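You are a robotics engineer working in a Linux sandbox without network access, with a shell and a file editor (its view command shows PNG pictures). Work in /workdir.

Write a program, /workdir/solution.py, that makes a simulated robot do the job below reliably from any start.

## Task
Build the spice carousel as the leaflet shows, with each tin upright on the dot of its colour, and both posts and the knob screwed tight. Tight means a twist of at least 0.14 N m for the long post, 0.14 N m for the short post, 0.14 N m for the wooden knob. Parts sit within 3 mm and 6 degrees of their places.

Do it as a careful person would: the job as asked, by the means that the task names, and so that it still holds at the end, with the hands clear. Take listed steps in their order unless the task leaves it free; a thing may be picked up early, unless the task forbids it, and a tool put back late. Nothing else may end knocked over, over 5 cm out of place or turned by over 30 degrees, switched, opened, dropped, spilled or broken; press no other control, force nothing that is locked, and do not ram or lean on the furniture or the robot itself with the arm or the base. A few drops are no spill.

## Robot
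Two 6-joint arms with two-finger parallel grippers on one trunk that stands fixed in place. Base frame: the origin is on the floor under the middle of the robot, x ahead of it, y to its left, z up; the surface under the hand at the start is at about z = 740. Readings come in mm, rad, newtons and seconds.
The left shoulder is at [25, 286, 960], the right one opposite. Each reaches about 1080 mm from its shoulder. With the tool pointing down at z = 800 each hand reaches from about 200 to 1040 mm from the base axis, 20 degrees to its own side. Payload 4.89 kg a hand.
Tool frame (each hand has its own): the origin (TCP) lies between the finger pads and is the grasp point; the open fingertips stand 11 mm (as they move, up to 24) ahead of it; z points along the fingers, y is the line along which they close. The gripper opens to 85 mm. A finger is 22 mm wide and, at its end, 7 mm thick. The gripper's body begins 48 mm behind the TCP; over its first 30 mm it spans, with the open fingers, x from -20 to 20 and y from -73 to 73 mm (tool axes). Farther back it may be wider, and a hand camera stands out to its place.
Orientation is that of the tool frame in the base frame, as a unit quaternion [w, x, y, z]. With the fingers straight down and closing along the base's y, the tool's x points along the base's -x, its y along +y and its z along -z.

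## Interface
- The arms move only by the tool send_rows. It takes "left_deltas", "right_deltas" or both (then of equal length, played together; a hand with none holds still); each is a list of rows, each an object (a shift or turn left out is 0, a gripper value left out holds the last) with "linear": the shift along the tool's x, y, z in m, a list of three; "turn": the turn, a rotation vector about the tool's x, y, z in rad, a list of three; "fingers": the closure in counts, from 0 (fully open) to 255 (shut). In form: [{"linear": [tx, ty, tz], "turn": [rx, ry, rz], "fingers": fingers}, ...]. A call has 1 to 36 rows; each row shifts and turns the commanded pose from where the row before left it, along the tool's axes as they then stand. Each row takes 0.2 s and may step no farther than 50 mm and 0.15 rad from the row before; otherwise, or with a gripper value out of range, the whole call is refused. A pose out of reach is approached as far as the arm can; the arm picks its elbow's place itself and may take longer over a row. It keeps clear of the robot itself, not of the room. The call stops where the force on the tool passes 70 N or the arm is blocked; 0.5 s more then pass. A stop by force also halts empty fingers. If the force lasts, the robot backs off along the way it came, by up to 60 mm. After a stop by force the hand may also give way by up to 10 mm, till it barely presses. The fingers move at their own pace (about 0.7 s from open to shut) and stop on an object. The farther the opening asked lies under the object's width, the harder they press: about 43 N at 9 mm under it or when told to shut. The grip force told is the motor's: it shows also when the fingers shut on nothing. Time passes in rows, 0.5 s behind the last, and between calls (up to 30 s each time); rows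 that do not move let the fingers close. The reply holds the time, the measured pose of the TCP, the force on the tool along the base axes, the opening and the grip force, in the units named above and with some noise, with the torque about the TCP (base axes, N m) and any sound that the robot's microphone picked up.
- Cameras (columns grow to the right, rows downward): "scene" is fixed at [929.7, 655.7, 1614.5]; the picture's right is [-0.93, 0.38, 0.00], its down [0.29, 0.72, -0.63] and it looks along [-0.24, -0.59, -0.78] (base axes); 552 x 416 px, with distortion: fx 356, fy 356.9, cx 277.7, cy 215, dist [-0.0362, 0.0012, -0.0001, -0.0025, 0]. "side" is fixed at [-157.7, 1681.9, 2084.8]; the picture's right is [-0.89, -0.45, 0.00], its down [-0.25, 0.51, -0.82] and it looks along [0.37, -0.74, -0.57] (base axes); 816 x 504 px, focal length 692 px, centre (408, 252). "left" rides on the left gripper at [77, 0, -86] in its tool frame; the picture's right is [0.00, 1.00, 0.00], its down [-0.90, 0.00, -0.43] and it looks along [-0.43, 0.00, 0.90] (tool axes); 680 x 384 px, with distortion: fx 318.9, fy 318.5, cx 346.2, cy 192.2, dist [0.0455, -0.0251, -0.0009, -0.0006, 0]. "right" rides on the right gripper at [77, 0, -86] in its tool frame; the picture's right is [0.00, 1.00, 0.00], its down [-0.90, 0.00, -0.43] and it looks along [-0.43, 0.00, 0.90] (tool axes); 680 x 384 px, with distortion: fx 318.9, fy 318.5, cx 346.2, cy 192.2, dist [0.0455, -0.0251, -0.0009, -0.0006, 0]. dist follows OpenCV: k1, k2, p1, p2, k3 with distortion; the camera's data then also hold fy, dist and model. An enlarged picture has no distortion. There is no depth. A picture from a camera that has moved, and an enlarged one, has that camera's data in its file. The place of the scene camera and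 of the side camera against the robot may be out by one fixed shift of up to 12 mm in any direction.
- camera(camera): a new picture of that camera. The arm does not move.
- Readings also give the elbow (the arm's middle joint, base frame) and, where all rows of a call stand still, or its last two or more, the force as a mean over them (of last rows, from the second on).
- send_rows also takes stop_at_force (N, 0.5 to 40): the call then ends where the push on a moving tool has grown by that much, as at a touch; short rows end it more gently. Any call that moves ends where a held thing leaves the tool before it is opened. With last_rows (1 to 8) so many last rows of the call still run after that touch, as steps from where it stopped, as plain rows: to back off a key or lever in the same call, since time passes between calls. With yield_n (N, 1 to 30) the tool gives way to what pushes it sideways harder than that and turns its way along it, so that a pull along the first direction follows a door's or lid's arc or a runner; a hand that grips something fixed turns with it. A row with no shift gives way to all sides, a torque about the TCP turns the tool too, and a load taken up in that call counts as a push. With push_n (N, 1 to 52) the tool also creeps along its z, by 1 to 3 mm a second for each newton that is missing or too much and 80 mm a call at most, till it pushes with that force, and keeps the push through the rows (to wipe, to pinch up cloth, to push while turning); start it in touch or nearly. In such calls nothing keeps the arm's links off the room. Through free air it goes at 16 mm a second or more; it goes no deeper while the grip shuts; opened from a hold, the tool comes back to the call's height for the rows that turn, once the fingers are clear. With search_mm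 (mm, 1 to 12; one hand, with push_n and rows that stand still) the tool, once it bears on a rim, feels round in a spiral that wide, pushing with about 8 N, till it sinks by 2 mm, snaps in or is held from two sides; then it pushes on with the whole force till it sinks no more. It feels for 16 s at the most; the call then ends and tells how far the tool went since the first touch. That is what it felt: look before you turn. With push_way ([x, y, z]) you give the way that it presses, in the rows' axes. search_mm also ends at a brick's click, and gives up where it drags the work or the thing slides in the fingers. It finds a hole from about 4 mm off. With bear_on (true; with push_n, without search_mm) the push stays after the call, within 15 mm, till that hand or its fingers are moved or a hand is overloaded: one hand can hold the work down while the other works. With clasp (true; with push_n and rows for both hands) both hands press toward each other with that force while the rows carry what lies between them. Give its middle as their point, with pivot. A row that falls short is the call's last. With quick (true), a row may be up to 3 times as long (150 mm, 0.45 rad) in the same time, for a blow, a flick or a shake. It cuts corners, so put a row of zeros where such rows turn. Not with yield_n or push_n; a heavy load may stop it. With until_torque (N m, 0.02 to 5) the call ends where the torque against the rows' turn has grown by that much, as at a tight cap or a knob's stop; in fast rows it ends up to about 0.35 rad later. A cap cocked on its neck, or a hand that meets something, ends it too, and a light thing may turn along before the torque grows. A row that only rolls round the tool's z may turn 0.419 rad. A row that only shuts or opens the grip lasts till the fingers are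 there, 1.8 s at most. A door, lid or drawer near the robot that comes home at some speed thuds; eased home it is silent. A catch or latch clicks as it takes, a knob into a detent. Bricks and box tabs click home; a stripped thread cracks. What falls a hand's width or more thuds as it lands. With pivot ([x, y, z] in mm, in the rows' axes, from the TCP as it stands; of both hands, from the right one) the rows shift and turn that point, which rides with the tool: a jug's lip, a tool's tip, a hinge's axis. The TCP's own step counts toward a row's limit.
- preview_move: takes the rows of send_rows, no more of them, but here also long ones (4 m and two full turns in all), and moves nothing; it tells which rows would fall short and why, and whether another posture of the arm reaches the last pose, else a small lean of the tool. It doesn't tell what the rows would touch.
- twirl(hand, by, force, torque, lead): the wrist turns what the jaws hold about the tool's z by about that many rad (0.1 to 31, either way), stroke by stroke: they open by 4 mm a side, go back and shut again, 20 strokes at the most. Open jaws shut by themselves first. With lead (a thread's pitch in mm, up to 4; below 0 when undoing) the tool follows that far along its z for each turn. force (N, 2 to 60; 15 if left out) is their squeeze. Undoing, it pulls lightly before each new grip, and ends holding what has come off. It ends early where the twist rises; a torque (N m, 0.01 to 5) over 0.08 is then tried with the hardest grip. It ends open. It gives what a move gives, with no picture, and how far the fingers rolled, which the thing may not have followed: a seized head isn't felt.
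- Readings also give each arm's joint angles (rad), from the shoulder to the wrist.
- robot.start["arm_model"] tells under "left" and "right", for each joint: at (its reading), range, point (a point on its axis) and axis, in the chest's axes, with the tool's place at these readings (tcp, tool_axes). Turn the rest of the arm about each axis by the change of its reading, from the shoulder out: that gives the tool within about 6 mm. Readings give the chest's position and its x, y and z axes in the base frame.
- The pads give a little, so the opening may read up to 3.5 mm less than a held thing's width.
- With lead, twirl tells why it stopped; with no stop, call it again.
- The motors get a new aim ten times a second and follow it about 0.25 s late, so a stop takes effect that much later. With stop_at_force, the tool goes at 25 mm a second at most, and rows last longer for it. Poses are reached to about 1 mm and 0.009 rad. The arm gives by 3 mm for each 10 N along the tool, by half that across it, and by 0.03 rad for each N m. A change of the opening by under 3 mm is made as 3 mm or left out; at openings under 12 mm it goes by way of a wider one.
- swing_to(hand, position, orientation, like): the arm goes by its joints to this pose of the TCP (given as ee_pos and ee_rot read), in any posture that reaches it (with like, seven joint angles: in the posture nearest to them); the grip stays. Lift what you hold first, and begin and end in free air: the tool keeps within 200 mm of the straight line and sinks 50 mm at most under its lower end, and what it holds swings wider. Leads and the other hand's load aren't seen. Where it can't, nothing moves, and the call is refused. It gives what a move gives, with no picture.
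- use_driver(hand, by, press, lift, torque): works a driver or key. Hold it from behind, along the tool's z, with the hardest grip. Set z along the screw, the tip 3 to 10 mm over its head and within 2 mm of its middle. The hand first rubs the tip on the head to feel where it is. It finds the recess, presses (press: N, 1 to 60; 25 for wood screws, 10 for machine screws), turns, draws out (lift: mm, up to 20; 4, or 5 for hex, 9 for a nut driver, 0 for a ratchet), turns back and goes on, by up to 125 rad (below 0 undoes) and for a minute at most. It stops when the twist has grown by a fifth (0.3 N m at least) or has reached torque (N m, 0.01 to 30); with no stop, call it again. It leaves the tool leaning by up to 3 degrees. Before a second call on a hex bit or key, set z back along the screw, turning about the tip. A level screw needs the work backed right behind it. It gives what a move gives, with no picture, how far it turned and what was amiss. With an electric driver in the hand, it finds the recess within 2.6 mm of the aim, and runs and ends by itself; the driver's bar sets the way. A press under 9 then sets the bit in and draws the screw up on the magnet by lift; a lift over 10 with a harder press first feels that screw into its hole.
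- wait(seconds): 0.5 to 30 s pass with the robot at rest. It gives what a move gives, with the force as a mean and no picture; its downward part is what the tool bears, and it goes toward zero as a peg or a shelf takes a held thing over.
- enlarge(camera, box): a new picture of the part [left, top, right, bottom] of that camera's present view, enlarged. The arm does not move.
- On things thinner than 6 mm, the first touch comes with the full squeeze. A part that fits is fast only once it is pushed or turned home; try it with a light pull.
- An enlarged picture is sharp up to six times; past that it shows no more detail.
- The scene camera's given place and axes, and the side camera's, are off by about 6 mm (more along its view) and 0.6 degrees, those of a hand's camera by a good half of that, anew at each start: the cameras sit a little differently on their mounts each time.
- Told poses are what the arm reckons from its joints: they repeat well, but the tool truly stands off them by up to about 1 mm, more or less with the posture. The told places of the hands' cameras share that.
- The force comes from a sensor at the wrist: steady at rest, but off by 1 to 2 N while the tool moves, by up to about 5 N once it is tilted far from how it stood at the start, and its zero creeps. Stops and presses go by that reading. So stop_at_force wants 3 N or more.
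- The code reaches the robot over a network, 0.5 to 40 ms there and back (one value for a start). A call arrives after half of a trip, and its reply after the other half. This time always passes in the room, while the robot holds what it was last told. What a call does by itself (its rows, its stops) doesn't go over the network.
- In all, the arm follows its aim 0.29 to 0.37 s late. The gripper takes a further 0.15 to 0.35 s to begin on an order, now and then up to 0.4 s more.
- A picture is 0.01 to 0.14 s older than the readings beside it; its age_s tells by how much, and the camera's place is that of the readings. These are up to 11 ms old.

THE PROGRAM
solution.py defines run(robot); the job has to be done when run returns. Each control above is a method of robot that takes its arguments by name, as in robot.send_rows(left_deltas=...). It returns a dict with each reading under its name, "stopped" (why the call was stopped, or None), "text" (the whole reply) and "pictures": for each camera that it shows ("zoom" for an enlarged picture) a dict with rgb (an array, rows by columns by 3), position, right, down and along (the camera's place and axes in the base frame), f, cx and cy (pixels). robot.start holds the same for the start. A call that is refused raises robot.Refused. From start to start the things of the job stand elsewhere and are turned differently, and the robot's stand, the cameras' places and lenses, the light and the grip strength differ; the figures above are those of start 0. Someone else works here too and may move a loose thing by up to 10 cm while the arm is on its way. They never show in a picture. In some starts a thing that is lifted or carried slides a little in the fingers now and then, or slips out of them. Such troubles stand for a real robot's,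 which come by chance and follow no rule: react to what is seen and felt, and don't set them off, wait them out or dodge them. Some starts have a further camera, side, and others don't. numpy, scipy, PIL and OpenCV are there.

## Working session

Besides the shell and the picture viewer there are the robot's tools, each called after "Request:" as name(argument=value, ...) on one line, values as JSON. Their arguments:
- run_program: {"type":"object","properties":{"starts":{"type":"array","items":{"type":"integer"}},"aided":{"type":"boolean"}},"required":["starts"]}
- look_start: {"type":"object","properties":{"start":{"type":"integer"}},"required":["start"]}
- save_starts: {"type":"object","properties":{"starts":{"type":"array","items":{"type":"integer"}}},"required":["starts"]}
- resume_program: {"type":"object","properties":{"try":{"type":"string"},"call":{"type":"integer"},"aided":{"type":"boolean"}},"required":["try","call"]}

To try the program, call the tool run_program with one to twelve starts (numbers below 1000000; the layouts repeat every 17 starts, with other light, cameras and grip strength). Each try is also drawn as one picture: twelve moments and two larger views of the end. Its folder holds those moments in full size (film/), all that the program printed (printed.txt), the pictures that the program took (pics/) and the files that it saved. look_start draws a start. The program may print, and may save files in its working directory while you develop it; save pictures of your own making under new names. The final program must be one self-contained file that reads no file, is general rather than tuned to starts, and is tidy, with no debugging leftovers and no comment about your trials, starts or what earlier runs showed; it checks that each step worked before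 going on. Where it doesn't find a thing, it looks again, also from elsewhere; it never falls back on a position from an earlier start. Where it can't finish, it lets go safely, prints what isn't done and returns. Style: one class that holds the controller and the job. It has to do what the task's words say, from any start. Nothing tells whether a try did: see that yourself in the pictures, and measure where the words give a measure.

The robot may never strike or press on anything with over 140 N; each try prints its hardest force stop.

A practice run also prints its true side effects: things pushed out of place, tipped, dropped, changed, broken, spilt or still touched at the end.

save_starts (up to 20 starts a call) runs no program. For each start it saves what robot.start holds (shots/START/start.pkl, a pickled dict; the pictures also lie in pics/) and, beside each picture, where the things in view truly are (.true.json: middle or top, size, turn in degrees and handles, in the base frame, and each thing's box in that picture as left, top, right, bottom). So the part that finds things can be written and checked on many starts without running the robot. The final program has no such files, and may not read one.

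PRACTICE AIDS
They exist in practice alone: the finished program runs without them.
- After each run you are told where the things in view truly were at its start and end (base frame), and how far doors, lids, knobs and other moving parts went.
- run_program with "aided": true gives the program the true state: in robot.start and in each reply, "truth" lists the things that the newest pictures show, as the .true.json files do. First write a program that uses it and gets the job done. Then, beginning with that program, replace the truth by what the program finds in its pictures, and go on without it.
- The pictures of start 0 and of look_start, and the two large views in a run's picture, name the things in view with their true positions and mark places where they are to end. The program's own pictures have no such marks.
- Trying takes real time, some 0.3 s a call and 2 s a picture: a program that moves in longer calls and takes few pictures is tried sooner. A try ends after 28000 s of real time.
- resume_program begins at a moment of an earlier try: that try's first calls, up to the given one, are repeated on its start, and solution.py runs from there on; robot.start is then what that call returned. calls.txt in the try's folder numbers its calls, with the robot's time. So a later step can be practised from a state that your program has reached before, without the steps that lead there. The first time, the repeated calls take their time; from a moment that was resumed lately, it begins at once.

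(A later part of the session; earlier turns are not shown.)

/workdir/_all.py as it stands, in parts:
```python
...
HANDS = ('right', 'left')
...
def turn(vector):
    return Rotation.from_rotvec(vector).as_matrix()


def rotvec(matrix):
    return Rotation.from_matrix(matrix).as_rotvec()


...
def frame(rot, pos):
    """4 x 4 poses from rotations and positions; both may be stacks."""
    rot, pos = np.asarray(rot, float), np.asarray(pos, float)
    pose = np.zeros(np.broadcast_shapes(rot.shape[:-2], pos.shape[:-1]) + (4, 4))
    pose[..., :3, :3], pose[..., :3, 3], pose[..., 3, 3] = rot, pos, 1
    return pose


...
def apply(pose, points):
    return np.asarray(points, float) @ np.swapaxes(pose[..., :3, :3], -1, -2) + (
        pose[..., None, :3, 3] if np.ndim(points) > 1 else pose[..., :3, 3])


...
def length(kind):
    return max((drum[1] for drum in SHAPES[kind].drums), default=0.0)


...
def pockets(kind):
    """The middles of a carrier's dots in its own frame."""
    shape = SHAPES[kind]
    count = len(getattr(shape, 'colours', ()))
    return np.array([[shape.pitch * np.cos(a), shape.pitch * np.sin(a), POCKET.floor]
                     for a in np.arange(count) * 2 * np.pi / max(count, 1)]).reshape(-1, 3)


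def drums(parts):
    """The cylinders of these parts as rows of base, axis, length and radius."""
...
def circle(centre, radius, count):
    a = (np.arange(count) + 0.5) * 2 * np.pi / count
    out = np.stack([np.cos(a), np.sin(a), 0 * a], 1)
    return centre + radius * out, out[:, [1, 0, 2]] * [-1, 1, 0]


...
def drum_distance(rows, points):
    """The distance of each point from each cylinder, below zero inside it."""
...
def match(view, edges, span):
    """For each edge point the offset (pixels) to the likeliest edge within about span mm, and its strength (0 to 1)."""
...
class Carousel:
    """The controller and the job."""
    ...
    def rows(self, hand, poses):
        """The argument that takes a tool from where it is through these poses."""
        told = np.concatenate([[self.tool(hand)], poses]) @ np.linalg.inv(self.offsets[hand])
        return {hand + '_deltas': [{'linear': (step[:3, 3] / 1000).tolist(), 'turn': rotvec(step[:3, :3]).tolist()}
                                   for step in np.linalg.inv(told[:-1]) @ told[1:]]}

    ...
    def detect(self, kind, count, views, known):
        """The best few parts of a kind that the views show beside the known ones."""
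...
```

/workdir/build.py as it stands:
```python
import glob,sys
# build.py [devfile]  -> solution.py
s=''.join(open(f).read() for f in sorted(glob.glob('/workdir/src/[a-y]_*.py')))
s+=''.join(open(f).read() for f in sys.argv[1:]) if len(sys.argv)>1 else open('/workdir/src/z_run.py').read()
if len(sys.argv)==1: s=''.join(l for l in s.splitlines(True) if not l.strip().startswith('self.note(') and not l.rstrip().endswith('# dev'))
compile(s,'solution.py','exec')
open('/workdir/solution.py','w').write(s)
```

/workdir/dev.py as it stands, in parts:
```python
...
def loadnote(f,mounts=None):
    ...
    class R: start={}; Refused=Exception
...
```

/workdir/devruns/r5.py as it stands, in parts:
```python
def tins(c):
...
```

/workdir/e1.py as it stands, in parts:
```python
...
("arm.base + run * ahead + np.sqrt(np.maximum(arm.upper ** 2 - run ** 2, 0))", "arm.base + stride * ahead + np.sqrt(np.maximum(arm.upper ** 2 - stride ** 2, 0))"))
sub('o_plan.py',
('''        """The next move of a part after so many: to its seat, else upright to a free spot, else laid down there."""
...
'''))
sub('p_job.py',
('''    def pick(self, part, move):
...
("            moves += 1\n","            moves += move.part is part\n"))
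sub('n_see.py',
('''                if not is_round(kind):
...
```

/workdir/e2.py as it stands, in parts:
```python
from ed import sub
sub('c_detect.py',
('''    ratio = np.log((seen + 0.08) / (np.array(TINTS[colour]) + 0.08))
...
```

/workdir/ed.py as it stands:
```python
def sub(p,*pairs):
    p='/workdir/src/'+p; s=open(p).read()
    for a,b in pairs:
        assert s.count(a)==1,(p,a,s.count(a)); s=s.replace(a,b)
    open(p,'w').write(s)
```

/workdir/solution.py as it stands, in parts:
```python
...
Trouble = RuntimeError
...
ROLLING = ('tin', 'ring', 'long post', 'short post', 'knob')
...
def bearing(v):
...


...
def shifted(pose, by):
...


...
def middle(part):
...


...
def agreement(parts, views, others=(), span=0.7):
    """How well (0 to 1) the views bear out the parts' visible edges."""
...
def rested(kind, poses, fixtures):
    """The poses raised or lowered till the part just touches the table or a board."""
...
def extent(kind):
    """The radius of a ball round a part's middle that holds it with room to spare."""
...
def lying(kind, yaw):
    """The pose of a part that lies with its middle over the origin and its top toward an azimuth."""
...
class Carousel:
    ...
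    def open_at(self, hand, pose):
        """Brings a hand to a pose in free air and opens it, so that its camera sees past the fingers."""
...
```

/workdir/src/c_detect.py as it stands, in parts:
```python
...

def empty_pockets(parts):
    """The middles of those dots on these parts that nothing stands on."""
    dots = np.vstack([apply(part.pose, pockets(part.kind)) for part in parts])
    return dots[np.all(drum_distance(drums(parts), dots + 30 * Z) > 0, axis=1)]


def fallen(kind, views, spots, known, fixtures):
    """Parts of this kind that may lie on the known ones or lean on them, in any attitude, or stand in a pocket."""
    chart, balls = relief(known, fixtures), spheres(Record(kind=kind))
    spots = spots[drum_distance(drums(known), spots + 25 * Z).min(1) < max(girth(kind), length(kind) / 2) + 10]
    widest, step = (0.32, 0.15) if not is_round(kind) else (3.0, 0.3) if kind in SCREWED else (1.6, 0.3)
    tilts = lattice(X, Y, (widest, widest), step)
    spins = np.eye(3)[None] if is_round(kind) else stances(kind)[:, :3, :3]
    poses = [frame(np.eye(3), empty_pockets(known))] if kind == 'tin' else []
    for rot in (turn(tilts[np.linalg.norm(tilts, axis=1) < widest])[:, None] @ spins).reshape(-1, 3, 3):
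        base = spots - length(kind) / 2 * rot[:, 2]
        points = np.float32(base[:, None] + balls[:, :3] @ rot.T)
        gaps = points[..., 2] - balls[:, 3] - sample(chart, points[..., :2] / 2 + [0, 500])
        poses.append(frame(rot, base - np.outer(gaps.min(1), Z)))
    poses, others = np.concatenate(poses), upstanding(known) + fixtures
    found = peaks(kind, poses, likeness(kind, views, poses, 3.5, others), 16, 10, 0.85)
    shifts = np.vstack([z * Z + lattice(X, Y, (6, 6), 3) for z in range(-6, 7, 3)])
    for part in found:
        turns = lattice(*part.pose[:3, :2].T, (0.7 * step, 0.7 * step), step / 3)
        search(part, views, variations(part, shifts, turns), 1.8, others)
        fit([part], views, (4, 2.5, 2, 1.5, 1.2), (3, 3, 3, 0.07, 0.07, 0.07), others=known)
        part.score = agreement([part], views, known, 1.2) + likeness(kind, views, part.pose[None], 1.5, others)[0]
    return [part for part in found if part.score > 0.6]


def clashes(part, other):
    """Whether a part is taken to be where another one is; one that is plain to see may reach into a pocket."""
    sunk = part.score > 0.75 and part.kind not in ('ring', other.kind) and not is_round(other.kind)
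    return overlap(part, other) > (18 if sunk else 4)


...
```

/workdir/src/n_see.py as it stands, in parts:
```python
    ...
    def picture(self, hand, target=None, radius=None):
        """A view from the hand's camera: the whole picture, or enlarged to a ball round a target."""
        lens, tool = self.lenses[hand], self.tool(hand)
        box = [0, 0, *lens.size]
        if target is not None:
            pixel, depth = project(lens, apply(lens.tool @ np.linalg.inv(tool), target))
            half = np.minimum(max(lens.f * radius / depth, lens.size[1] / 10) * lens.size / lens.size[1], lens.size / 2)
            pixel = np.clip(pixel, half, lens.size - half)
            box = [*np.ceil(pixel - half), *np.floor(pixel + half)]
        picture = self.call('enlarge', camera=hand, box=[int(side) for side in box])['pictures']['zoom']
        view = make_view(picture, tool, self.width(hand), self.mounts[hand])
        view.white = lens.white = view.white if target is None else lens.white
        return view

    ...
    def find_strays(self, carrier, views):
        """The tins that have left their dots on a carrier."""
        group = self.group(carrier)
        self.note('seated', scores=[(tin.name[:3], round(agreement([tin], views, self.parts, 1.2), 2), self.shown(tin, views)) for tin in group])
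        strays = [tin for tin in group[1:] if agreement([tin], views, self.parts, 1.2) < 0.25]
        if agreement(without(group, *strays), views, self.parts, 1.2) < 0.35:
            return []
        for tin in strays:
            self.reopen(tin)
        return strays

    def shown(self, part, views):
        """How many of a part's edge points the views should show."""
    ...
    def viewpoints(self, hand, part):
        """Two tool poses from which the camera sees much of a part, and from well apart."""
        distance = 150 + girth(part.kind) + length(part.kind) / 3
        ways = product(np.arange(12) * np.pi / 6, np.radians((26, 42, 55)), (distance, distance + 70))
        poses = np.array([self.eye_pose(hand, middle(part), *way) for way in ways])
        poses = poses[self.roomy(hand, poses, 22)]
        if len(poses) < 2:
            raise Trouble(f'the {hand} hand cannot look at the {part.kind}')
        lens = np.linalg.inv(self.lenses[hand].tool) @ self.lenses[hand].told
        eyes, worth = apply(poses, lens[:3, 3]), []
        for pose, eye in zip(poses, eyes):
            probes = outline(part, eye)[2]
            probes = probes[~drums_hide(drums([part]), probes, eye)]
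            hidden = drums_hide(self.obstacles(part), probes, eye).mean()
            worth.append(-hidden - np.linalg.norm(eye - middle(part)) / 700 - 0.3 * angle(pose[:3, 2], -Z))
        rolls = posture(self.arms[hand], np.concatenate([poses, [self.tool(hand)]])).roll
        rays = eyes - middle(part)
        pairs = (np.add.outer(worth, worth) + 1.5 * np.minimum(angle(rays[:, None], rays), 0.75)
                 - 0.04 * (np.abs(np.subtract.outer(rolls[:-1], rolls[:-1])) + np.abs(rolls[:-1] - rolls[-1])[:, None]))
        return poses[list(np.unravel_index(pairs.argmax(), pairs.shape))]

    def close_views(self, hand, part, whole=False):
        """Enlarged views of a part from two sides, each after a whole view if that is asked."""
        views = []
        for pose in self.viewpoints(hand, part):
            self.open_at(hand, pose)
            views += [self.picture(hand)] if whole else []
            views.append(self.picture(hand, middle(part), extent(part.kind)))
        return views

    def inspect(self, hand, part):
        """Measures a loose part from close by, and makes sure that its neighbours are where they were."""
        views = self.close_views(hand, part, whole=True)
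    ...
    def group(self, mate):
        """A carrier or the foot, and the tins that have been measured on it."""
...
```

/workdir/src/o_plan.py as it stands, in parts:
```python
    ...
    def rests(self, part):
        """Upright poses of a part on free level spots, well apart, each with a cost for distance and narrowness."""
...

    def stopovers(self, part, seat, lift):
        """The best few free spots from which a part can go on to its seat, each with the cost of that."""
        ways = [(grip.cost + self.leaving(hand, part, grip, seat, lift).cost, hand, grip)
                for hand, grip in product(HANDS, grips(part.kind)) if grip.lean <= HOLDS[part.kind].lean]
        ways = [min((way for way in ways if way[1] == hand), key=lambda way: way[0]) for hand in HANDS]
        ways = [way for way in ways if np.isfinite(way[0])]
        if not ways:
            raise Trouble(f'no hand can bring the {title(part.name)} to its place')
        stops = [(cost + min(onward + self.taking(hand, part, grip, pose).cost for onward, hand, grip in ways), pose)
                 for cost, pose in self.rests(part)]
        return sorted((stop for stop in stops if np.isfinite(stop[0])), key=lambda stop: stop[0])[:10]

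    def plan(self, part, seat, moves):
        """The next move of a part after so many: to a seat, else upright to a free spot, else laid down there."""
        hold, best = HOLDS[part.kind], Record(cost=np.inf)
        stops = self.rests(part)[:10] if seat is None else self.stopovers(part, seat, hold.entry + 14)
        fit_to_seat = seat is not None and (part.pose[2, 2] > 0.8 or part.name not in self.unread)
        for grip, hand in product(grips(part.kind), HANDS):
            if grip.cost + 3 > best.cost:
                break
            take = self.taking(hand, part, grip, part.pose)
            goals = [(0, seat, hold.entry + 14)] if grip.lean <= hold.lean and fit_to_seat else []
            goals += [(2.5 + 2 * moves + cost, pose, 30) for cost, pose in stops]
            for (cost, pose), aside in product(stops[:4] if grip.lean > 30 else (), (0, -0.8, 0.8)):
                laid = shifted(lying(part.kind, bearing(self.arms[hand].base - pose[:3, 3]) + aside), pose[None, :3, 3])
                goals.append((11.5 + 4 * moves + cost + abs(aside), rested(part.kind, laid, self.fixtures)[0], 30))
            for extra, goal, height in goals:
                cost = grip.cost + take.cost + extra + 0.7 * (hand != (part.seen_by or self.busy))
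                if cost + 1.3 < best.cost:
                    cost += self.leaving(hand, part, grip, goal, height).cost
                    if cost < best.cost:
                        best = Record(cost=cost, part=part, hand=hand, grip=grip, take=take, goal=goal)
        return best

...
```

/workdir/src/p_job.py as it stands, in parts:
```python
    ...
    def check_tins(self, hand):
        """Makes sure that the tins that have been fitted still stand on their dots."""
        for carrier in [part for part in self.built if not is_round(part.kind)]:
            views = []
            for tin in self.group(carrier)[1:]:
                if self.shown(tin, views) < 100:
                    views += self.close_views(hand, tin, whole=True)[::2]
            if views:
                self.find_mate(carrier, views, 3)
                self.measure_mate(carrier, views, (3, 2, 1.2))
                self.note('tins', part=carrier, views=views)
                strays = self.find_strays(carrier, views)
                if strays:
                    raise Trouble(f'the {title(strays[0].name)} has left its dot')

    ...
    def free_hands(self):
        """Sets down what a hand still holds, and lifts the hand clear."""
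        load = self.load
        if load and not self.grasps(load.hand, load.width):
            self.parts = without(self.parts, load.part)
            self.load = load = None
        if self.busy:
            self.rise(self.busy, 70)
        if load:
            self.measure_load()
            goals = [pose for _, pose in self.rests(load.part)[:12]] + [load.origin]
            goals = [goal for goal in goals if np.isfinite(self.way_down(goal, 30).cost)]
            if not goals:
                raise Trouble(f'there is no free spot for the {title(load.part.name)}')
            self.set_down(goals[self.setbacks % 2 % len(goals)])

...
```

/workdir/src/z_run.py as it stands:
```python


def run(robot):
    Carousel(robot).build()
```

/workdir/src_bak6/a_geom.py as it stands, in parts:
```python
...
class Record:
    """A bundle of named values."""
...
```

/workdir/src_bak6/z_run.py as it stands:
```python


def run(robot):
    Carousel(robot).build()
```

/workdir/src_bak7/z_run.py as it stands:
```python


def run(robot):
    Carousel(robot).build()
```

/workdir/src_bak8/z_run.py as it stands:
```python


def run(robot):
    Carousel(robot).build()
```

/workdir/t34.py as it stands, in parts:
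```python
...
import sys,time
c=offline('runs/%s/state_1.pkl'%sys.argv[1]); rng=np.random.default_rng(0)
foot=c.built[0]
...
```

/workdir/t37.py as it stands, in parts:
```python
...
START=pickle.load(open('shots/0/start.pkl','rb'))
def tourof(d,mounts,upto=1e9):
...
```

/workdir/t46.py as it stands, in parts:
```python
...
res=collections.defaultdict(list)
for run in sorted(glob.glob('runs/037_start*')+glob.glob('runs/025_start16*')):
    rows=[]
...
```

```bash
cd /workdir && export OMP_NUM_THREADS=1 OPENBLAS_NUM_THREADS=1 && python build.py; cat > t47.py <<'EOF'
from dev import *
TRUE={15:(878,224),1:(769,199),12:(703,69),5:(757,42)}
for run in sorted(glob.glob('runs/037_start*')):
    st=pickle.load(open(run+'/state_1.pkl','rb')); s=int(run.split('start')[1]); rows={h:[] for h in HANDS}; meas={h:[] for h in HANDS}
    for f in sorted(glob.glob(run+'/n*.pkl')):
        n=pickle.load(open(f,'rb'))
        vs=n.get('views') or n.get('near') or []
        for v in vs: rows[v['hand']].append((v['tool']@np.linalg.inv(st['offsets'][v['hand']]),v['told']))
        if n['what']=='mate' and len(vs)==2: meas[vs[0]['hand']].append(n['part']['pose'][:2,3]-TRUE[s])
    for h in HANDS:
        T=np.array([r[0] for r in rows[h]]); C=np.array([r[1] for r in rows[h]])
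        A=np.concatenate([T[:,:3,:3],np.tile(np.eye(3),(len(T),1,1))],2).reshape(-1,6); b=(C-T)[:,:3,3].ravel()
        x=np.linalg.lstsq(A,b,rcond=None)[0]; R=np.swapaxes(T[:,:3,:3],1,2)@C[:,:3,:3]; rv=np.degrees(rotvec(R@R[0].T))
        print(s,h,len(T),'mount',x[:3],'e',x[3:],'res',(b-A@x).reshape(-1,3).std(0),'rot sd',rv.std(0),'meas-true',np.median(meas[h],0) if meas[h] else None)
EOF
python t47.py
```

```text
1 right 13 mount [ 76.8   -0.01 -86.33] e [ 0.7   0.31 -1.24] res [0.09 0.13 0.17] rot sd [0.09 0.08 0.03] meas-true [ 0.95 -1.8 ]
1 left 112 mount [ 76.83  -0.01 -86.17] e [ 0.03  1.48 -0.36] res [0.17 0.15 0.17] rot sd [0.08 0.08 0.05] meas-true [0.38 0.19]
12 right 153 mount [ 76.81  -0.04 -86.13] e [-0.15  0.63 -1.05] res [0.15 0.17 0.17] rot sd [0.06 0.07 0.05] meas-true [-0.83  1.9 ]
12 left 82 mount [ 76.81  -0.02 -86.18] e [-1.37  0.42 -0.35] res [0.17 0.18 0.17] rot sd [0.07 0.07 0.05] meas-true [-1.79  1.76]
15 right 27 mount [ 76.77  -0.01 -86.16] e [-0.69  0.12 -1.17] res [0.15 0.16 0.2 ] rot sd [0.06 0.07 0.05] meas-true None
15 left 248 mount [ 76.8   -0.02 -86.05] e [-0.94 -1.21 -0.24] res [0.18 0.16 0.17] rot sd [0.06 0.06 0.05] meas-true [-1.65 -1.37]
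5 right 170 mount [ 76.81   0.   -86.22] e [-0.5   0.51 -1.23] res [0.17 0.18 0.16] rot sd [0.07 0.07 0.05] meas-true [-0.36 -0.62]
5 left 84 mount [ 76.81  -0.01 -86.17] e [-1.47 -0.31 -0.32] res [0.16 0.17 0.17] rot sd [0.07 0.06 0.05] meas-true [-1.48 -1.82]
```

```bash
cd /workdir && export OMP_NUM_THREADS=1 OPENBLAS_NUM_THREADS=1 && cat > e5.py <<'EOF'
from ed import sub
sub('n_see.py',('''        view.white = lens.white = view.white if target is None else lens.white
''','''        # The camera is fixed to the gripper, so its place is reckoned from the tool's; then the two always agree.
        view.told[:3, 3] = (tool @ np.linalg.inv(lens.tool @ self.offsets[hand]) @ lens.told)[:3, 3]
        view.white = lens.white = view.white if target is None else lens.white
'''),
('''"""Two tool poses from which the camera sees much of a part, and from well apart."""''','''"""Two tool poses from which the camera sees much of a part, and from well apart; none if there is no room."""'''),
('''        if len(poses) < 2:
            raise Trouble(f'the {hand} hand cannot look at the {part.kind}')
''','''        if len(poses) < 2:
            return []
'''),
('''            views.append(self.picture(hand, middle(part), extent(part.kind)))
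        return views
''','''            views.append(self.picture(hand, middle(part), extent(part.kind)))
        if not views:
            raise Trouble(f'the {hand} hand cannot look at the {part.kind}')
        return views
'''),
('''        strays = [tin for tin in group[1:] if agreement([tin], views, self.parts, 1.2) < 0.25]
''','''        strays = [tin for tin in group[1:]
                  if self.shown(tin, views) > 60 and agreement([tin], views, self.parts, 1.2) < 0.25]
'''))
sub('p_job.py',('''                if self.shown(tin, views) < 100:
                    views += self.close_views(hand, tin, whole=True)[::2]
''','''                for pose in self.viewpoints(hand, tin) if self.shown(tin, views) < 100 else ():
                    self.open_at(hand, pose)
                    views.append(self.picture(hand))
'''),
('''            goals = [pose for _, pose in self.rests(load.part)[:12]] + [load.origin]
            goals = [goal for goal in goals if''','''            stops = self.rests(load.part)[:12]
            goals = [pose for _, pose in stops + self.layings(load.hand, load.part, stops[:4])] + [load.origin]
            goals = [goal for goal in goals if'''))
sub('o_plan.py',('''            for (cost, pose), aside in product(stops[:4] if grip.lean > 30 else (), (0, -0.8, 0.8)):
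                laid = shifted(lying(part.kind, bearing(self.arms[hand].base - pose[:3, 3]) + aside), pose[None, :3, 3])
                goals.append((11.5 + 4 * moves + cost + abs(aside), rested(part.kind, laid, self.fixtures)[0], 30))
''','''            laid = self.layings(hand, part, stops[:4]) if grip.lean > 30 else []
            goals += [(11.5 + 4 * moves + cost, pose, 30) for cost, pose in laid]
'''),
('''    def stopovers(''','''    def layings(self, hand, part, stops):
        """Poses of a part that is laid down on these spots with its top toward the arm, each with its cost."""
        laid = []
        for (cost, pose), aside in product(stops if part.kind in ROLLING else (), (0, -0.8, 0.8)):
            poses = shifted(lying(part.kind, bearing(self.arms[hand].base - pose[:3, 3]) + aside), pose[None, :3, 3])
            laid.append((cost + abs(aside), rested(part.kind, poses, self.fixtures)[0]))
        return laid

    def stopovers('''))
EOF
python e5.py; python build.py; python lint.py; awk 'length>120' solution.py
python build.py devruns/base.py devruns/r3.py
```

```text
shadow .Carousel.tour aside
shadow .Carousel.find_lid aside
shadow .Carousel.layings aside
```

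Request:
run_program(starts=[188,15,190,5])

```text
start 188: the program ran to its end; ended at 3281 s after 1593 calls; force stops 0; side effects: none; picture: runs/039_start188/film.png
truly, at the start (base frame, mm): carousel foot middle [769.0, 199.0, 775.0], turned -152.0 degrees; bearing ring middle [797.0, 389.0, 755.0], turned 85.0 degrees; red spice tin middle [495.0, -97.0, 775.0], turned -46.0 degrees; yellow spice tin middle [608.0, 31.0, 784.0], turned -90.0 degrees; green spice tin middle [756.0, 31.0, 784.0], turned -90.0 degrees; blue spice tin middle [470.0, -189.0, 775.0], turned 176.0 degrees; orange spice tin middle [756.0, -117.0, 784.0], turned -90.0 degrees; purple spice tin middle [756.0, -43.0, 784.0], turned -90.0 degrees; white spice tin middle [684.0, -290.0, 762.0], turned -175.0 degrees; large carrier middle [786.0, 578.0, 762.0], turned -90.0 degrees; bearing ring middle [507.0, 534.0, 746.0], turned -169.0 degrees; pink spice tin middle [682.0, -117.0, 784.0], turned -90.0 degrees; teal spice tin middle [689.0, 43.0, 784.0], turned 100.0 degrees; brown spice tin middle [500.0, -15.0, 775.0], turned 24.0 degrees; grey spice tin middle [682.0, -43.0, 784.0], turned -90.0 degrees; beige spice tin middle [756.0, -191.0, 784.0], turned -90.0 degrees
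truly, at the end (base frame, mm): carousel foot middle [769.0, 199.0, 775.0], turned -152.0 degrees; bearing ring middle [769.0, 199.0, 764.0], turned 50.0 degrees; red spice tin middle [707.0, 242.0, 809.0], turned 14.0 degrees; yellow spice tin middle [699.0, 176.0, 809.0], turned -81.0 degrees; green spice tin middle [744.0, 129.0, 809.0], turned -48.0 degrees; blue spice tin middle [808.0, 136.0, 809.0], turned 131.0 degrees; orange spice tin middle [845.0, 188.0, 809.0], turned -82.0 degrees; purple spice tin middle [825.0, 251.0, 809.0], turned -40.0 degrees; white spice tin middle [764.0, 273.0, 809.0], turned -88.0 degrees; large carrier middle [770.0, 199.0, 783.0], turned -124.0 degrees; bearing ring middle [769.0, 199.0, 886.0], turned 152.0 degrees; pink spice tin middle [716.0, 209.0, 931.0], turned -72.0 degrees; teal spice tin middle [743.0, 152.0, 931.0], turned 135.0 degrees; brown spice tin middle [807.0, 158.0, 931.0], turned -12.0 degrees; grey spice tin middle [819.0, 222.0, 931.0], turned -36.0 degrees; beige spice tin middle [763.0, 253.0, 931.0], turned -111.0 degrees
Setback with the ring: the ring has been moved.
The long post is tight at 0.20 N m.
Setback with the white tin: the white tin has left its dot.
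Setback with the white tin: the white tin is not in sight.
Setback with the white tin: the white tin is not in sight.
Setback with the white tin: the white tin is not in sight.
The short post is tight at 0.21 N m.
The knob is tight at 0.21 N m.
The carousel is built, and both posts and the knob are tight.

start 15: the program ran to its end; ended at 2968 s after 1484 calls; force stops 0; side effects: none; picture: runs/039_start15/film.png
truly, at the start (base frame, mm): carousel foot middle [878.0, 224.0, 775.0], turned 18.0 degrees; bearing ring middle [897.0, 417.0, 755.0], turned -79.0 degrees; red spice tin middle [576.0, 5.0, 775.0], turned -21.0 degrees; yellow spice tin middle [708.0, 31.0, 784.0], turned -90.0 degrees; green spice tin middle [856.0, 31.0, 784.0], turned -90.0 degrees; blue spice tin middle [565.0, -125.0, 775.0], turned -144.0 degrees; orange spice tin middle [849.0, -132.0, 784.0], turned 95.0 degrees; purple spice tin middle [856.0, -43.0, 784.0], turned -90.0 degrees; white spice tin middle [781.0, -295.0, 762.0], turned 1.0 degrees; large carrier middle [886.0, 578.0, 762.0], turned -90.0 degrees; bearing ring middle [530.0, 478.0, 746.0], turned 51.0 degrees; pink spice tin middle [782.0, -117.0, 784.0], turned -90.0 degrees; teal spice tin middle [786.0, 58.0, 784.0], turned 47.0 degrees; brown spice tin middle [618.0, -216.0, 762.0], turned 89.0 degrees; grey spice tin middle [782.0, -43.0, 784.0], turned -90.0 degrees; beige spice tin middle [986.0, -302.0, 762.0], turned 12.0 degrees
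truly, at the end (base frame, mm): carousel foot middle [878.0, 224.0, 775.0], turned 17.0 degrees; bearing ring middle [878.0, 224.0, 764.0], turned -90.0 degrees; red spice tin middle [808.0, 254.0, 809.0], turned -138.0 degrees; yellow spice tin middle [813.0, 188.0, 809.0], turned -88.0 degrees; green spice tin middle [864.0, 151.0, 809.0], turned -36.0 degrees; blue spice tin middle [926.0, 167.0, 809.0], turned 172.0 degrees; orange spice tin middle [954.0, 228.0, 809.0], turned 111.0 degrees; purple spice tin middle [923.0, 285.0, 809.0], turned -28.0 degrees; white spice tin middle [859.0, 296.0, 809.0], turned 58.0 degrees; large carrier middle [878.0, 224.0, 783.0], turned -114.0 degrees; bearing ring middle [878.0, 224.0, 886.0], turned 32.0 degrees; pink spice tin middle [841.0, 263.0, 931.0], turned -108.0 degrees; teal spice tin middle [827.0, 201.0, 931.0], turned 63.0 degrees; brown spice tin middle [885.0, 171.0, 931.0], turned -100.0 degrees; grey spice tin middle [933.0, 213.0, 931.0], turned -54.0 degrees; beige spice tin middle [906.0, 273.0, 931.0], turned 52.0 degrees
The long post is tight at 0.22 N m.
Setback with the orange tin: the left hand did not arrive: stopped in row 6 (left hand): the held thing left the tool; the commanded pose is now the measured one.
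Setback with the ring: the ring has been moved.
Setback with the short post: the short post has slipped out of the fingers.
The short post is tight at 0.22 N m.
The knob is tight at 0.20 N m.
The carousel is built, and both posts and the knob are tight.

start 190: the program ran to its end; ended at 2550 s after 1203 calls; force stops 0; side effects: none; picture: runs/039_start190/film.png
truly, at the start (base frame, mm): carousel foot middle [598.0, 168.0, 775.0], turned 125.0 degrees; bearing ring middle [776.0, 206.0, 746.0], turned -58.0 degrees; red spice tin middle [445.0, -54.0, 775.0], turned -107.0 degrees; yellow spice tin middle [558.0, -19.0, 784.0], turned -90.0 degrees; green spice tin middle [706.0, -19.0, 784.0], turned -90.0 degrees; blue spice tin middle [470.0, -233.0, 775.0], turned 167.0 degrees; orange spice tin middle [716.0, -104.0, 784.0], turned -67.0 degrees; purple spice tin middle [881.0, -202.0, 762.0], turned 94.0 degrees; white spice tin middle [620.0, -274.0, 784.0], turned 6.0 degrees; large carrier middle [736.0, 528.0, 762.0], turned -90.0 degrees; bearing ring middle [346.0, 455.0, 746.0], turned -138.0 degrees; pink spice tin middle [632.0, -167.0, 784.0], turned -90.0 degrees; teal spice tin middle [632.0, -19.0, 784.0], turned -90.0 degrees; brown spice tin middle [535.0, -340.0, 762.0], turned 176.0 degrees; grey spice tin middle [645.0, -91.0, 784.0], turned 83.0 degrees; beige spice tin middle [725.0, -336.0, 762.0], turned -178.0 degrees
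truly, at the end (base frame, mm): carousel foot middle [598.0, 168.0, 775.0], turned 124.0 degrees; bearing ring middle [598.0, 168.0, 764.0], turned -57.0 degrees; red spice tin middle [533.0, 206.0, 809.0], turned -98.0 degrees; yellow spice tin middle [530.0, 140.0, 809.0], turned -136.0 degrees; green spice tin middle [578.0, 97.0, 809.0], turned -74.0 degrees; blue spice tin middle [641.0, 108.0, 809.0], turned -121.0 degrees; orange spice tin middle [674.0, 164.0, 809.0], turned -72.0 degrees; purple spice tin middle [649.0, 225.0, 809.0], turned 117.0 degrees; white spice tin middle [586.0, 242.0, 809.0], turned 11.0 degrees; large carrier middle [598.0, 168.0, 783.0], turned -119.0 degrees; bearing ring middle [598.0, 168.0, 886.0], turned 175.0 degrees; pink spice tin middle [579.0, 117.0, 931.0], turned -27.0 degrees; teal spice tin middle [641.0, 135.0, 931.0], turned -1.0 degrees; brown spice tin middle [645.0, 199.0, 931.0], turned -136.0 degrees; grey spice tin middle [583.0, 221.0, 931.0], turned 102.0 degrees; beige spice tin middle [543.0, 170.0, 931.0], turned 13.0 degrees
The long post is tight at 0.20 N m.
The short post is tight at 0.20 N m.
The knob is tight at 0.21 N m.
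The carousel is built, and both posts and the knob are tight.

start 5: the program ran to its end; ended at 2210 s after 1041 calls; force stops 0; side effects: none; picture: runs/039_start5/film.png
truly, at the start (base frame, mm): carousel foot middle [757.0, 42.0, 775.0], turned 10.0 degrees; bearing ring middle [850.0, 256.0, 755.0], turned -150.0 degrees; red spice tin middle [549.0, -230.0, 775.0], turned -50.0 degrees; yellow spice tin middle [658.0, -119.0, 784.0], turned -90.0 degrees; green spice tin middle [806.0, -119.0, 784.0], turned -90.0 degrees; blue spice tin middle [658.0, -267.0, 784.0], turned -90.0 degrees; orange spice tin middle [738.0, -294.0, 784.0], turned -10.0 degrees; purple spice tin middle [810.0, -234.0, 784.0], turned 164.0 degrees; white spice tin middle [738.0, -436.0, 762.0], turned 176.0 degrees; large carrier middle [910.0, 459.0, 762.0], turned 3.0 degrees; bearing ring middle [614.0, 494.0, 755.0], turned 86.0 degrees; pink spice tin middle [899.0, -446.0, 762.0], turned 169.0 degrees; teal spice tin middle [729.0, -96.0, 784.0], turned -168.0 degrees; brown spice tin middle [540.0, -359.0, 775.0], turned 136.0 degrees; grey spice tin middle [732.0, -193.0, 784.0], turned -90.0 degrees; beige spice tin middle [822.0, -335.0, 784.0], turned -161.0 degrees
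truly, at the end (base frame, mm): carousel foot middle [757.0, 42.0, 775.0], turned 10.0 degrees; bearing ring middle [757.0, 41.0, 764.0], turned -169.0 degrees; red spice tin middle [717.0, -22.0, 809.0], turned -78.0 degrees; yellow spice tin middle [782.0, -29.0, 809.0], turned -46.0 degrees; green spice tin middle [829.0, 15.0, 809.0], turned -171.0 degrees; blue spice tin middle [822.0, 81.0, 809.0], turned -92.0 degrees; orange spice tin middle [766.0, 116.0, 809.0], turned 35.0 degrees; purple spice tin middle [704.0, 96.0, 809.0], turned -107.0 degrees; white spice tin middle [683.0, 33.0, 809.0], turned -56.0 degrees; large carrier middle [757.0, 41.0, 783.0], turned -33.0 degrees; bearing ring middle [757.0, 41.0, 886.0], turned 50.0 degrees; pink spice tin middle [810.0, 22.0, 931.0], turned 63.0 degrees; teal spice tin middle [791.0, 86.0, 931.0], turned 156.0 degrees; brown spice tin middle [725.0, 87.0, 931.0], turned -118.0 degrees; grey spice tin middle [706.0, 25.0, 931.0], turned -109.0 degrees; beige spice tin middle [756.0, -13.0, 931.0], turned -89.0 degrees
The long post is tight at 0.20 N m.
The short post is tight at 0.21 N m.
The knob is tight at 0.21 N m.
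The carousel is built, and both posts and the knob are tight.
```

```bash
cd /workdir && export OMP_NUM_THREADS=1 OPENBLAS_NUM_THREADS=1 && python build.py; cp -r src src_bak10; grep -B24 -A26 "left its dot" runs/039_start188/log.txt | cut -c1-175; for r in 037_start15 039_start15 037_start5 039_start5; do python - $r <<'EOF'
import re,sys,numpy as np
t=open('runs/%s/log.txt'%sys.argv[1]).read()
g=lambda p:np.array([[float(x) for x in m.split()] for m in re.findall(p,t)])
l=g(r' load \[([^\]]*)\]'); F=np.array([[float(x) for x in m.split(',')] for m in re.findall(r'closed .* F \[([^\]]*)\]',t)])
print(sys.argv[1],'load rms',np.sqrt((l**2).mean(0)).round(2),'closed side F',np.percentile(np.hypot(F[:,0],F[:,1]),[50,90]).round(1),'searches',t.count(' search '))
EOF
done
```

```text
[587 1112s]  verify red moved [-0.1 -0.4  0.1] 1.2deg off seat [-1.02  0.51 -0.6 ] tilt 1.2 score 0.71
[587 1112s] saved 10
[587 1112s] plan ring left (0, 44, 0.5) direct cost 3.7 open 62 room 13.0
[595 1126s]  inspect ring [-0.3  0.2  0.1] 0.9deg score 0.79 at [506.5  534.66 745.46] az 1.000
[595 1126s] plan ring left (0, 44, 0.5) direct cost 3.7 open 62 room 13.4
[599 1131s]  hover 0.85 [ 0.2 -0.   0.2] 0.0deg
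[604 1140s]  closed w 42.4 grip 37 F [1.2, -0.2, 0.5]
[608 1151s]  load [ 0.5  0.  -1.1] 1.6deg s0.79 | [ 0.5  0.  -1.1] 1.6deg s0.79 |
[609 1151s]  mate large carrier [-0.67  0.05  0.28] yaw -0.0 score 0.66 at [768.55 199.04 770.78]
[615 1167s]  insert [ 0.13  0.41 -0.1 ] F [0.3, -1.7, 0.9] T [0.23, 0.13, 0.01] w 42.4 stopped in row 18 (left hand): the force on the tool changed by as much as was asked; th
[624 1183s]  mate large carrier [ 0.7  -0.03 -0.63] yaw 0.0 score 0.62 at [769.24 199.   770.15]
[624 1183s]  verify ring moved [-0.   0.2  0.4] 0.7deg off seat [ 0.28  0.22 -0.48] tilt 0.7 score 0.78
[637 1207s] seated {'scores': [('lar', 0.67, 180), ('whi', 0.79, 261), ('pur', 0.8, 290), ('ora', 0.81, 237), ('blu', 0.75, 184), ('gre', 0.76, 128), ('yel', 0.81, 138), ('red
[637 1207s] saved 11
[637 1207s] plan small carrier left (15, 30, 1.5) direct cost 11.9 open 36 room 2.9
[645 1222s]  inspect small carrier [ 0.1  0.1 -0.3] 0.1deg score 0.80 at [649.29 432.15 761.93] az 1.000
[645 1222s] plan small carrier left (15, 30, 1.5) direct cost 11.9 open 36 room 2.9
[649 1233s]  hover 0.88 [-0.  -0.1  0.1] 0.0deg
[654 1243s]  closed w 30.0 grip 43 F [1.7, -0.3, -0.6]
[658 1252s]  load [ 0.3 -0.2 -0.5] 0.6deg s0.76 | [ 0.3 -0.2 -0.5] 0.6deg s0.76 |
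[659 1252s]  mate large carrier [-0.91  0.02  0.19] yaw -0.0 score 0.72 at [768.47 198.96 770.56]
[665 1266s]  insert [-0.03  0.2   0.13] F [1.5, -1.1, 0.4] T [0.14, 0.27, -0.02] w 30.0 stopped in row 15 (left hand): the force on the tool changed by as much as was asked; t
[674 1282s]  verify small carrier moved [ 0.2 -0.   0.1] 0.1deg off seat [-0.24  0.15  0.  ] tilt 0.1 score 0.80
[694 1318s] seated {'scores': [('lar', 0.56, 259), ('whi', 0.12, 195), ('pur', 0.66, 224), ('ora', 0.65, 290), ('blu', 0.51, 238), ('gre', 0.74, 257), ('yel', 0.72, 214), ('re
[694 1318s] trouble {'why': 'the white tin has left its dot'}
[754 1407s] seated {'scores': [('sma', 0.79, 575)]}
[766 1452s]  inspect small carrier [ 0.4 -0.1 -0.4] 0.1deg score 0.80 at [769.35 199.3  904.41] az 1.000
[770 1458s]  hover 0.84 [-0.3 -0.   0.1] 0.0deg
[775 1468s]  closed w 30.0 grip 42 F [1.8, -0.1, -0.8]
[780 1480s]  load [ 0.4  0.2 -0.3] 0.5deg s0.80 | [ 0.4  0.2 -0.3] 0.5deg s0.80 |
[782 1486s]  down [-0.35 -0.21  0.08] F [2.5, -0.9, 0.2] T [0.17, 0.28, -0.01] w 30.0 stopped in row 12 (left hand): the force on the tool changed by as much as was asked; the
[784 1491s] trouble {'why': 'the white tin is not in sight'}
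[844 1580s] seated {'scores': [('lar', 0.39, 893), ('pur', 0.64, 281), ('ora', 0.62, 213), ('blu', 0.43, 367), ('gre', 0.7, 495), ('yel', 0.75, 506)]}
[844 1580s]  found red 1.12 [710. 254. 811.] 0.45;
[848 1616s] trouble {'why': 'the white tin is not in sight'}
[904 1692s] seated {'scores': [('lar', 0.52, 717), ('pur', 0.62, 280), ('ora', 0.69, 378), ('blu', 0.4, 432), ('gre', 0.72, 583), ('yel', 0.75, 494)]}
[908 1729s] trouble {'why': 'the white tin is not in sight'}
[965 1806s] seated {'scores': [('lar', 0.45, 684), ('pur', 0.62, 415), ('ora', 0.65, 290), ('blu', 0.4, 371), ('gre', 0.68, 397), ('yel', 0.73, 516)]}
[965 1806s]  found white 0.98 [775. 282. 811.] 0.54;
[969 1841s] plan white left (60, 43.8, 2.4) [765.03 397.2  749.1 ] cost 20.2 open 50 room 4.3
[978 1859s]  inspect white [0.4 0.4 0.4] 1.1deg score 0.62 at [774.96 281.9  811.15] az 0.554
[978 1859s] lid {'name': 'white', 'side': np.float64(1.0)}
[978 1859s] plan white left (60, 43.8, 2.4) [765.03 397.2  749.1 ] cost 19.8 open 50 room 4.0
[982 1870s]  hover 0.74 [-0.9 -0.5  0.1] 0.0deg
[987 1880s]  closed w 44.3 grip 43 F [-0.4, -0.8, -0.7]
[991 1889s]  load [ 1.7 -0.1 -0.1] 1.3deg s0.73 | [ 1.7 -0.1 -0.1] 1.3deg s0.73 |
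[993 1895s]  down [-0.17 -0.29 -0.5 ] F [-1.4, -2.7, 1.9] T [0.2, 0.02, 0.44] w 44.3 stopped in row 13 (left hand): the force on the tool changed by as much as was asked; the 
[995 1900s] plan white left (15, 43.8, 0.5) direct cost 4.5 open 62 room 25.0
[1002 1913s]  mate large carrier [ 0.36 -0.08  0.06] yaw 0.0 score 0.53 at [769.75 199.1  769.97]
[1010 1921s]  inspect white [-0.1 -0.1 -0.1] 0.5deg score 0.68 at [764.81 396.75 783.51] az 1.000
[1010 1921s] plan white left (15, 43.8, 0.5) direct cost 4.4 open 62 room 25.0
037_start15 load rms [1.27 0.67 1.42] closed side F [0.6 1.6] searches 5
039_start15 load rms [0.97 0.15 0.93] closed side F [0.7 1.8] searches 0
037_start5 load rms [0.92 0.55 0.86] closed side F [1.3 1.8] searches 0
039_start5 load rms [0.88 0.15 0.93] closed side F [1.1 1.8] searches 0
```

```bash
cd /workdir && export OMP_NUM_THREADS=1 OPENBLAS_NUM_THREADS=1 && cat > e5.py <<'EOF'
from ed import sub
sub('c_detect.py',('''def empty_pockets(parts):
    """The middles of those dots on these parts that nothing stands on."""
    dots = np.vstack([apply(part.pose, pockets(part.kind)) for part in parts])
    return dots[np.all(drum_distance(drums(parts), dots + 30 * Z) > 0, axis=1)]
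''','''def in_pockets(parts):
    """Poses of a tin that stands in an empty pocket of these parts, or has tipped over in it."""
    dots = np.vstack([apply(part.pose, pockets(part.kind)) for part in parts])
    dots = dots[np.all(drum_distance(drums(parts), dots + 30 * Z) > 0, axis=1)]
    rots = turn(np.vstack([0 * Z, circle(0, 1.05, 24)[0]]))
    bases = 36 * Z + rots[:, :, 2] * [16, 16, 0] - rots[:, :, 2] * length('tin') / 2
    return frame(rots, bases + dots[:, None]).reshape(-1, 4, 4)
'''),
("[frame(np.eye(3), empty_pockets(known))] if","[in_pockets(known)] if"),
("in any attitude, or stand in a pocket.","in any attitude."))
EOF
cp src/c_detect.py /tmp/c_old.py; python e5.py; cat > t48.py <<'EOF'
from t37 import *
import re
def tours(run):
    t=open('runs/%s/log.txt'%run).read()
    return [int(m) for m in re.findall(r'\[(\d+) \d+s\] seated .*\n(?:.*found.*\n)?.*(?:not in sight|plan)',t)]
for run,lost in (('039_start188',('red','white')),('037_start15',('red',)),('037_start1',('red',)),('037_start5',('red',))):
    d='runs/'+run; fs=sorted(glob.glob(d+'/n*.pkl')); lines=open(d+'/log.txt').read().split('\n')
    i=[k for k,l in enumerate(lines) if 'left its dot' in l][0]
    ends=[int(re.match(r'\[(\d+)',l)[1]) for l in lines[i:i+19] if "seated {'scores': [('lar'" in l]
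    k=[j for j,f in enumerate(fs) if f.endswith('tins.pkl')]; k=[j for j in k if fs[j+1].endswith('inspect.pkl') and loadnote(fs[j+1]).part.name=='small carrier'][-1]
    n=loadnote([f for f in fs[k:] if f.endswith('inspect.pkl')][1])
    calls=[l.split() for l in open(d+'/calls.txt')]
    zs=sorted(int(os.path.basename(f).split('_')[0]) for f in glob.glob(d+'/pics/*_zoom.json'))
    for e in ends[:3]:
        cnt=sum(1 for c in calls if c[-1]=='enlarge' and int(c[0])<=e); vs=tourof(d,n.mounts,zs[cnt-1])
        c=Carousel(Record(start=START)); c.mounts=n.mounts; c.fixtures=n.fixtures
        c.parts=[p for p in n.parts if p.name not in lost]; c.built=c.parts[:1]
        f=c.detect('tin',len(lost),vs,c.parts); print(run,e,len(vs),[(round(float(p.score),2),middle(p).round(),float(p.pose[2,2].round(2))) for p in f],flush=True)
EOF
python t48.py
```

```text
Traceback (most recent call last):
  File "/workdir/t48.py", line 10, in <module>
    k=[j for j,f in enumerate(fs) if f.endswith('tins.pkl')]; k=[j for j in k if fs[j+1].endswith('inspect.pkl') and loadnote(fs[j+1]).part.name=='small carrier'][-1]
                                                                                 ~~^^^^^
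IndexError: list index out of range
```

```bash
cd /workdir && export OMP_NUM_THREADS=1 OPENBLAS_NUM_THREADS=1 && sed -i "s/for j,f in enumerate(fs) if f.endswith('tins.pkl')/for j,f in enumerate(fs[:-1]) if f.endswith('tins.pkl')/; s/.part.name=='small carrier'\]\[-1\]/.part.name=='small carrier' and loadnote(fs[j+1]).part.pose[2,3]>850][-1]/" t48.py && python t48.py
```

```text
039_start188 844 18 [(1.08, array([710., 254., 810.]), 0.45), (0.82, array([775., 282., 810.]), 0.55)]
039_start188 904 18 [(1.07, array([711., 254., 811.]), 0.45), (0.79, array([776., 282., 811.]), 0.55)]
039_start188 965 18 [(1.06, array([709., 255., 810.]), 0.46), (0.85, array([775., 282., 810.]), 0.55)]
037_start15 870 18 [(0.85, array([821., 251., 814.]), 0.51)]
037_start1 742 18 [(0.84, array([718., 231., 808.]), 0.47)]
037_start1 802 18 [(0.88, array([720., 231., 809.]), 0.46)]
037_start5 755 18 [(0.91, array([724.,  -8., 811.]), 0.53)]
```

```bash
cd /workdir && python - <<'EOF'
from ed import sub
sub('c_detect.py',("sunk = part.score > 0.75","sunk = part.score > 0.7"))
EOF
python build.py; python lint.py; awk 'length>120' solution.py; grep -n -i "note\|pickle\|open(\|# dev\|trial" solution.py; cp solution.py final_b.py; rm -rf src_bak10; cp -r src src_bak10; wc -l solution.py
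cat > chk.py <<'EOF'
"""chk.py NNN: setbacks and last line of each try"""
import sys,glob
for d in sorted(glob.glob('runs/%s_start*'%sys.argv[1])):
    L=open(d+'/printed.txt').read().strip().split('\n'); print(d,len([l for l in L if 'Setback' in l]),L[-1][:80])
EOF
```

```text
shadow .Carousel.tour aside
shadow .Carousel.find_lid aside
shadow .Carousel.layings aside
1331:    def reopen(self, part):
1344:            self.reopen(tin)
1603:            self.reopen(part)
1910 solution.py
```

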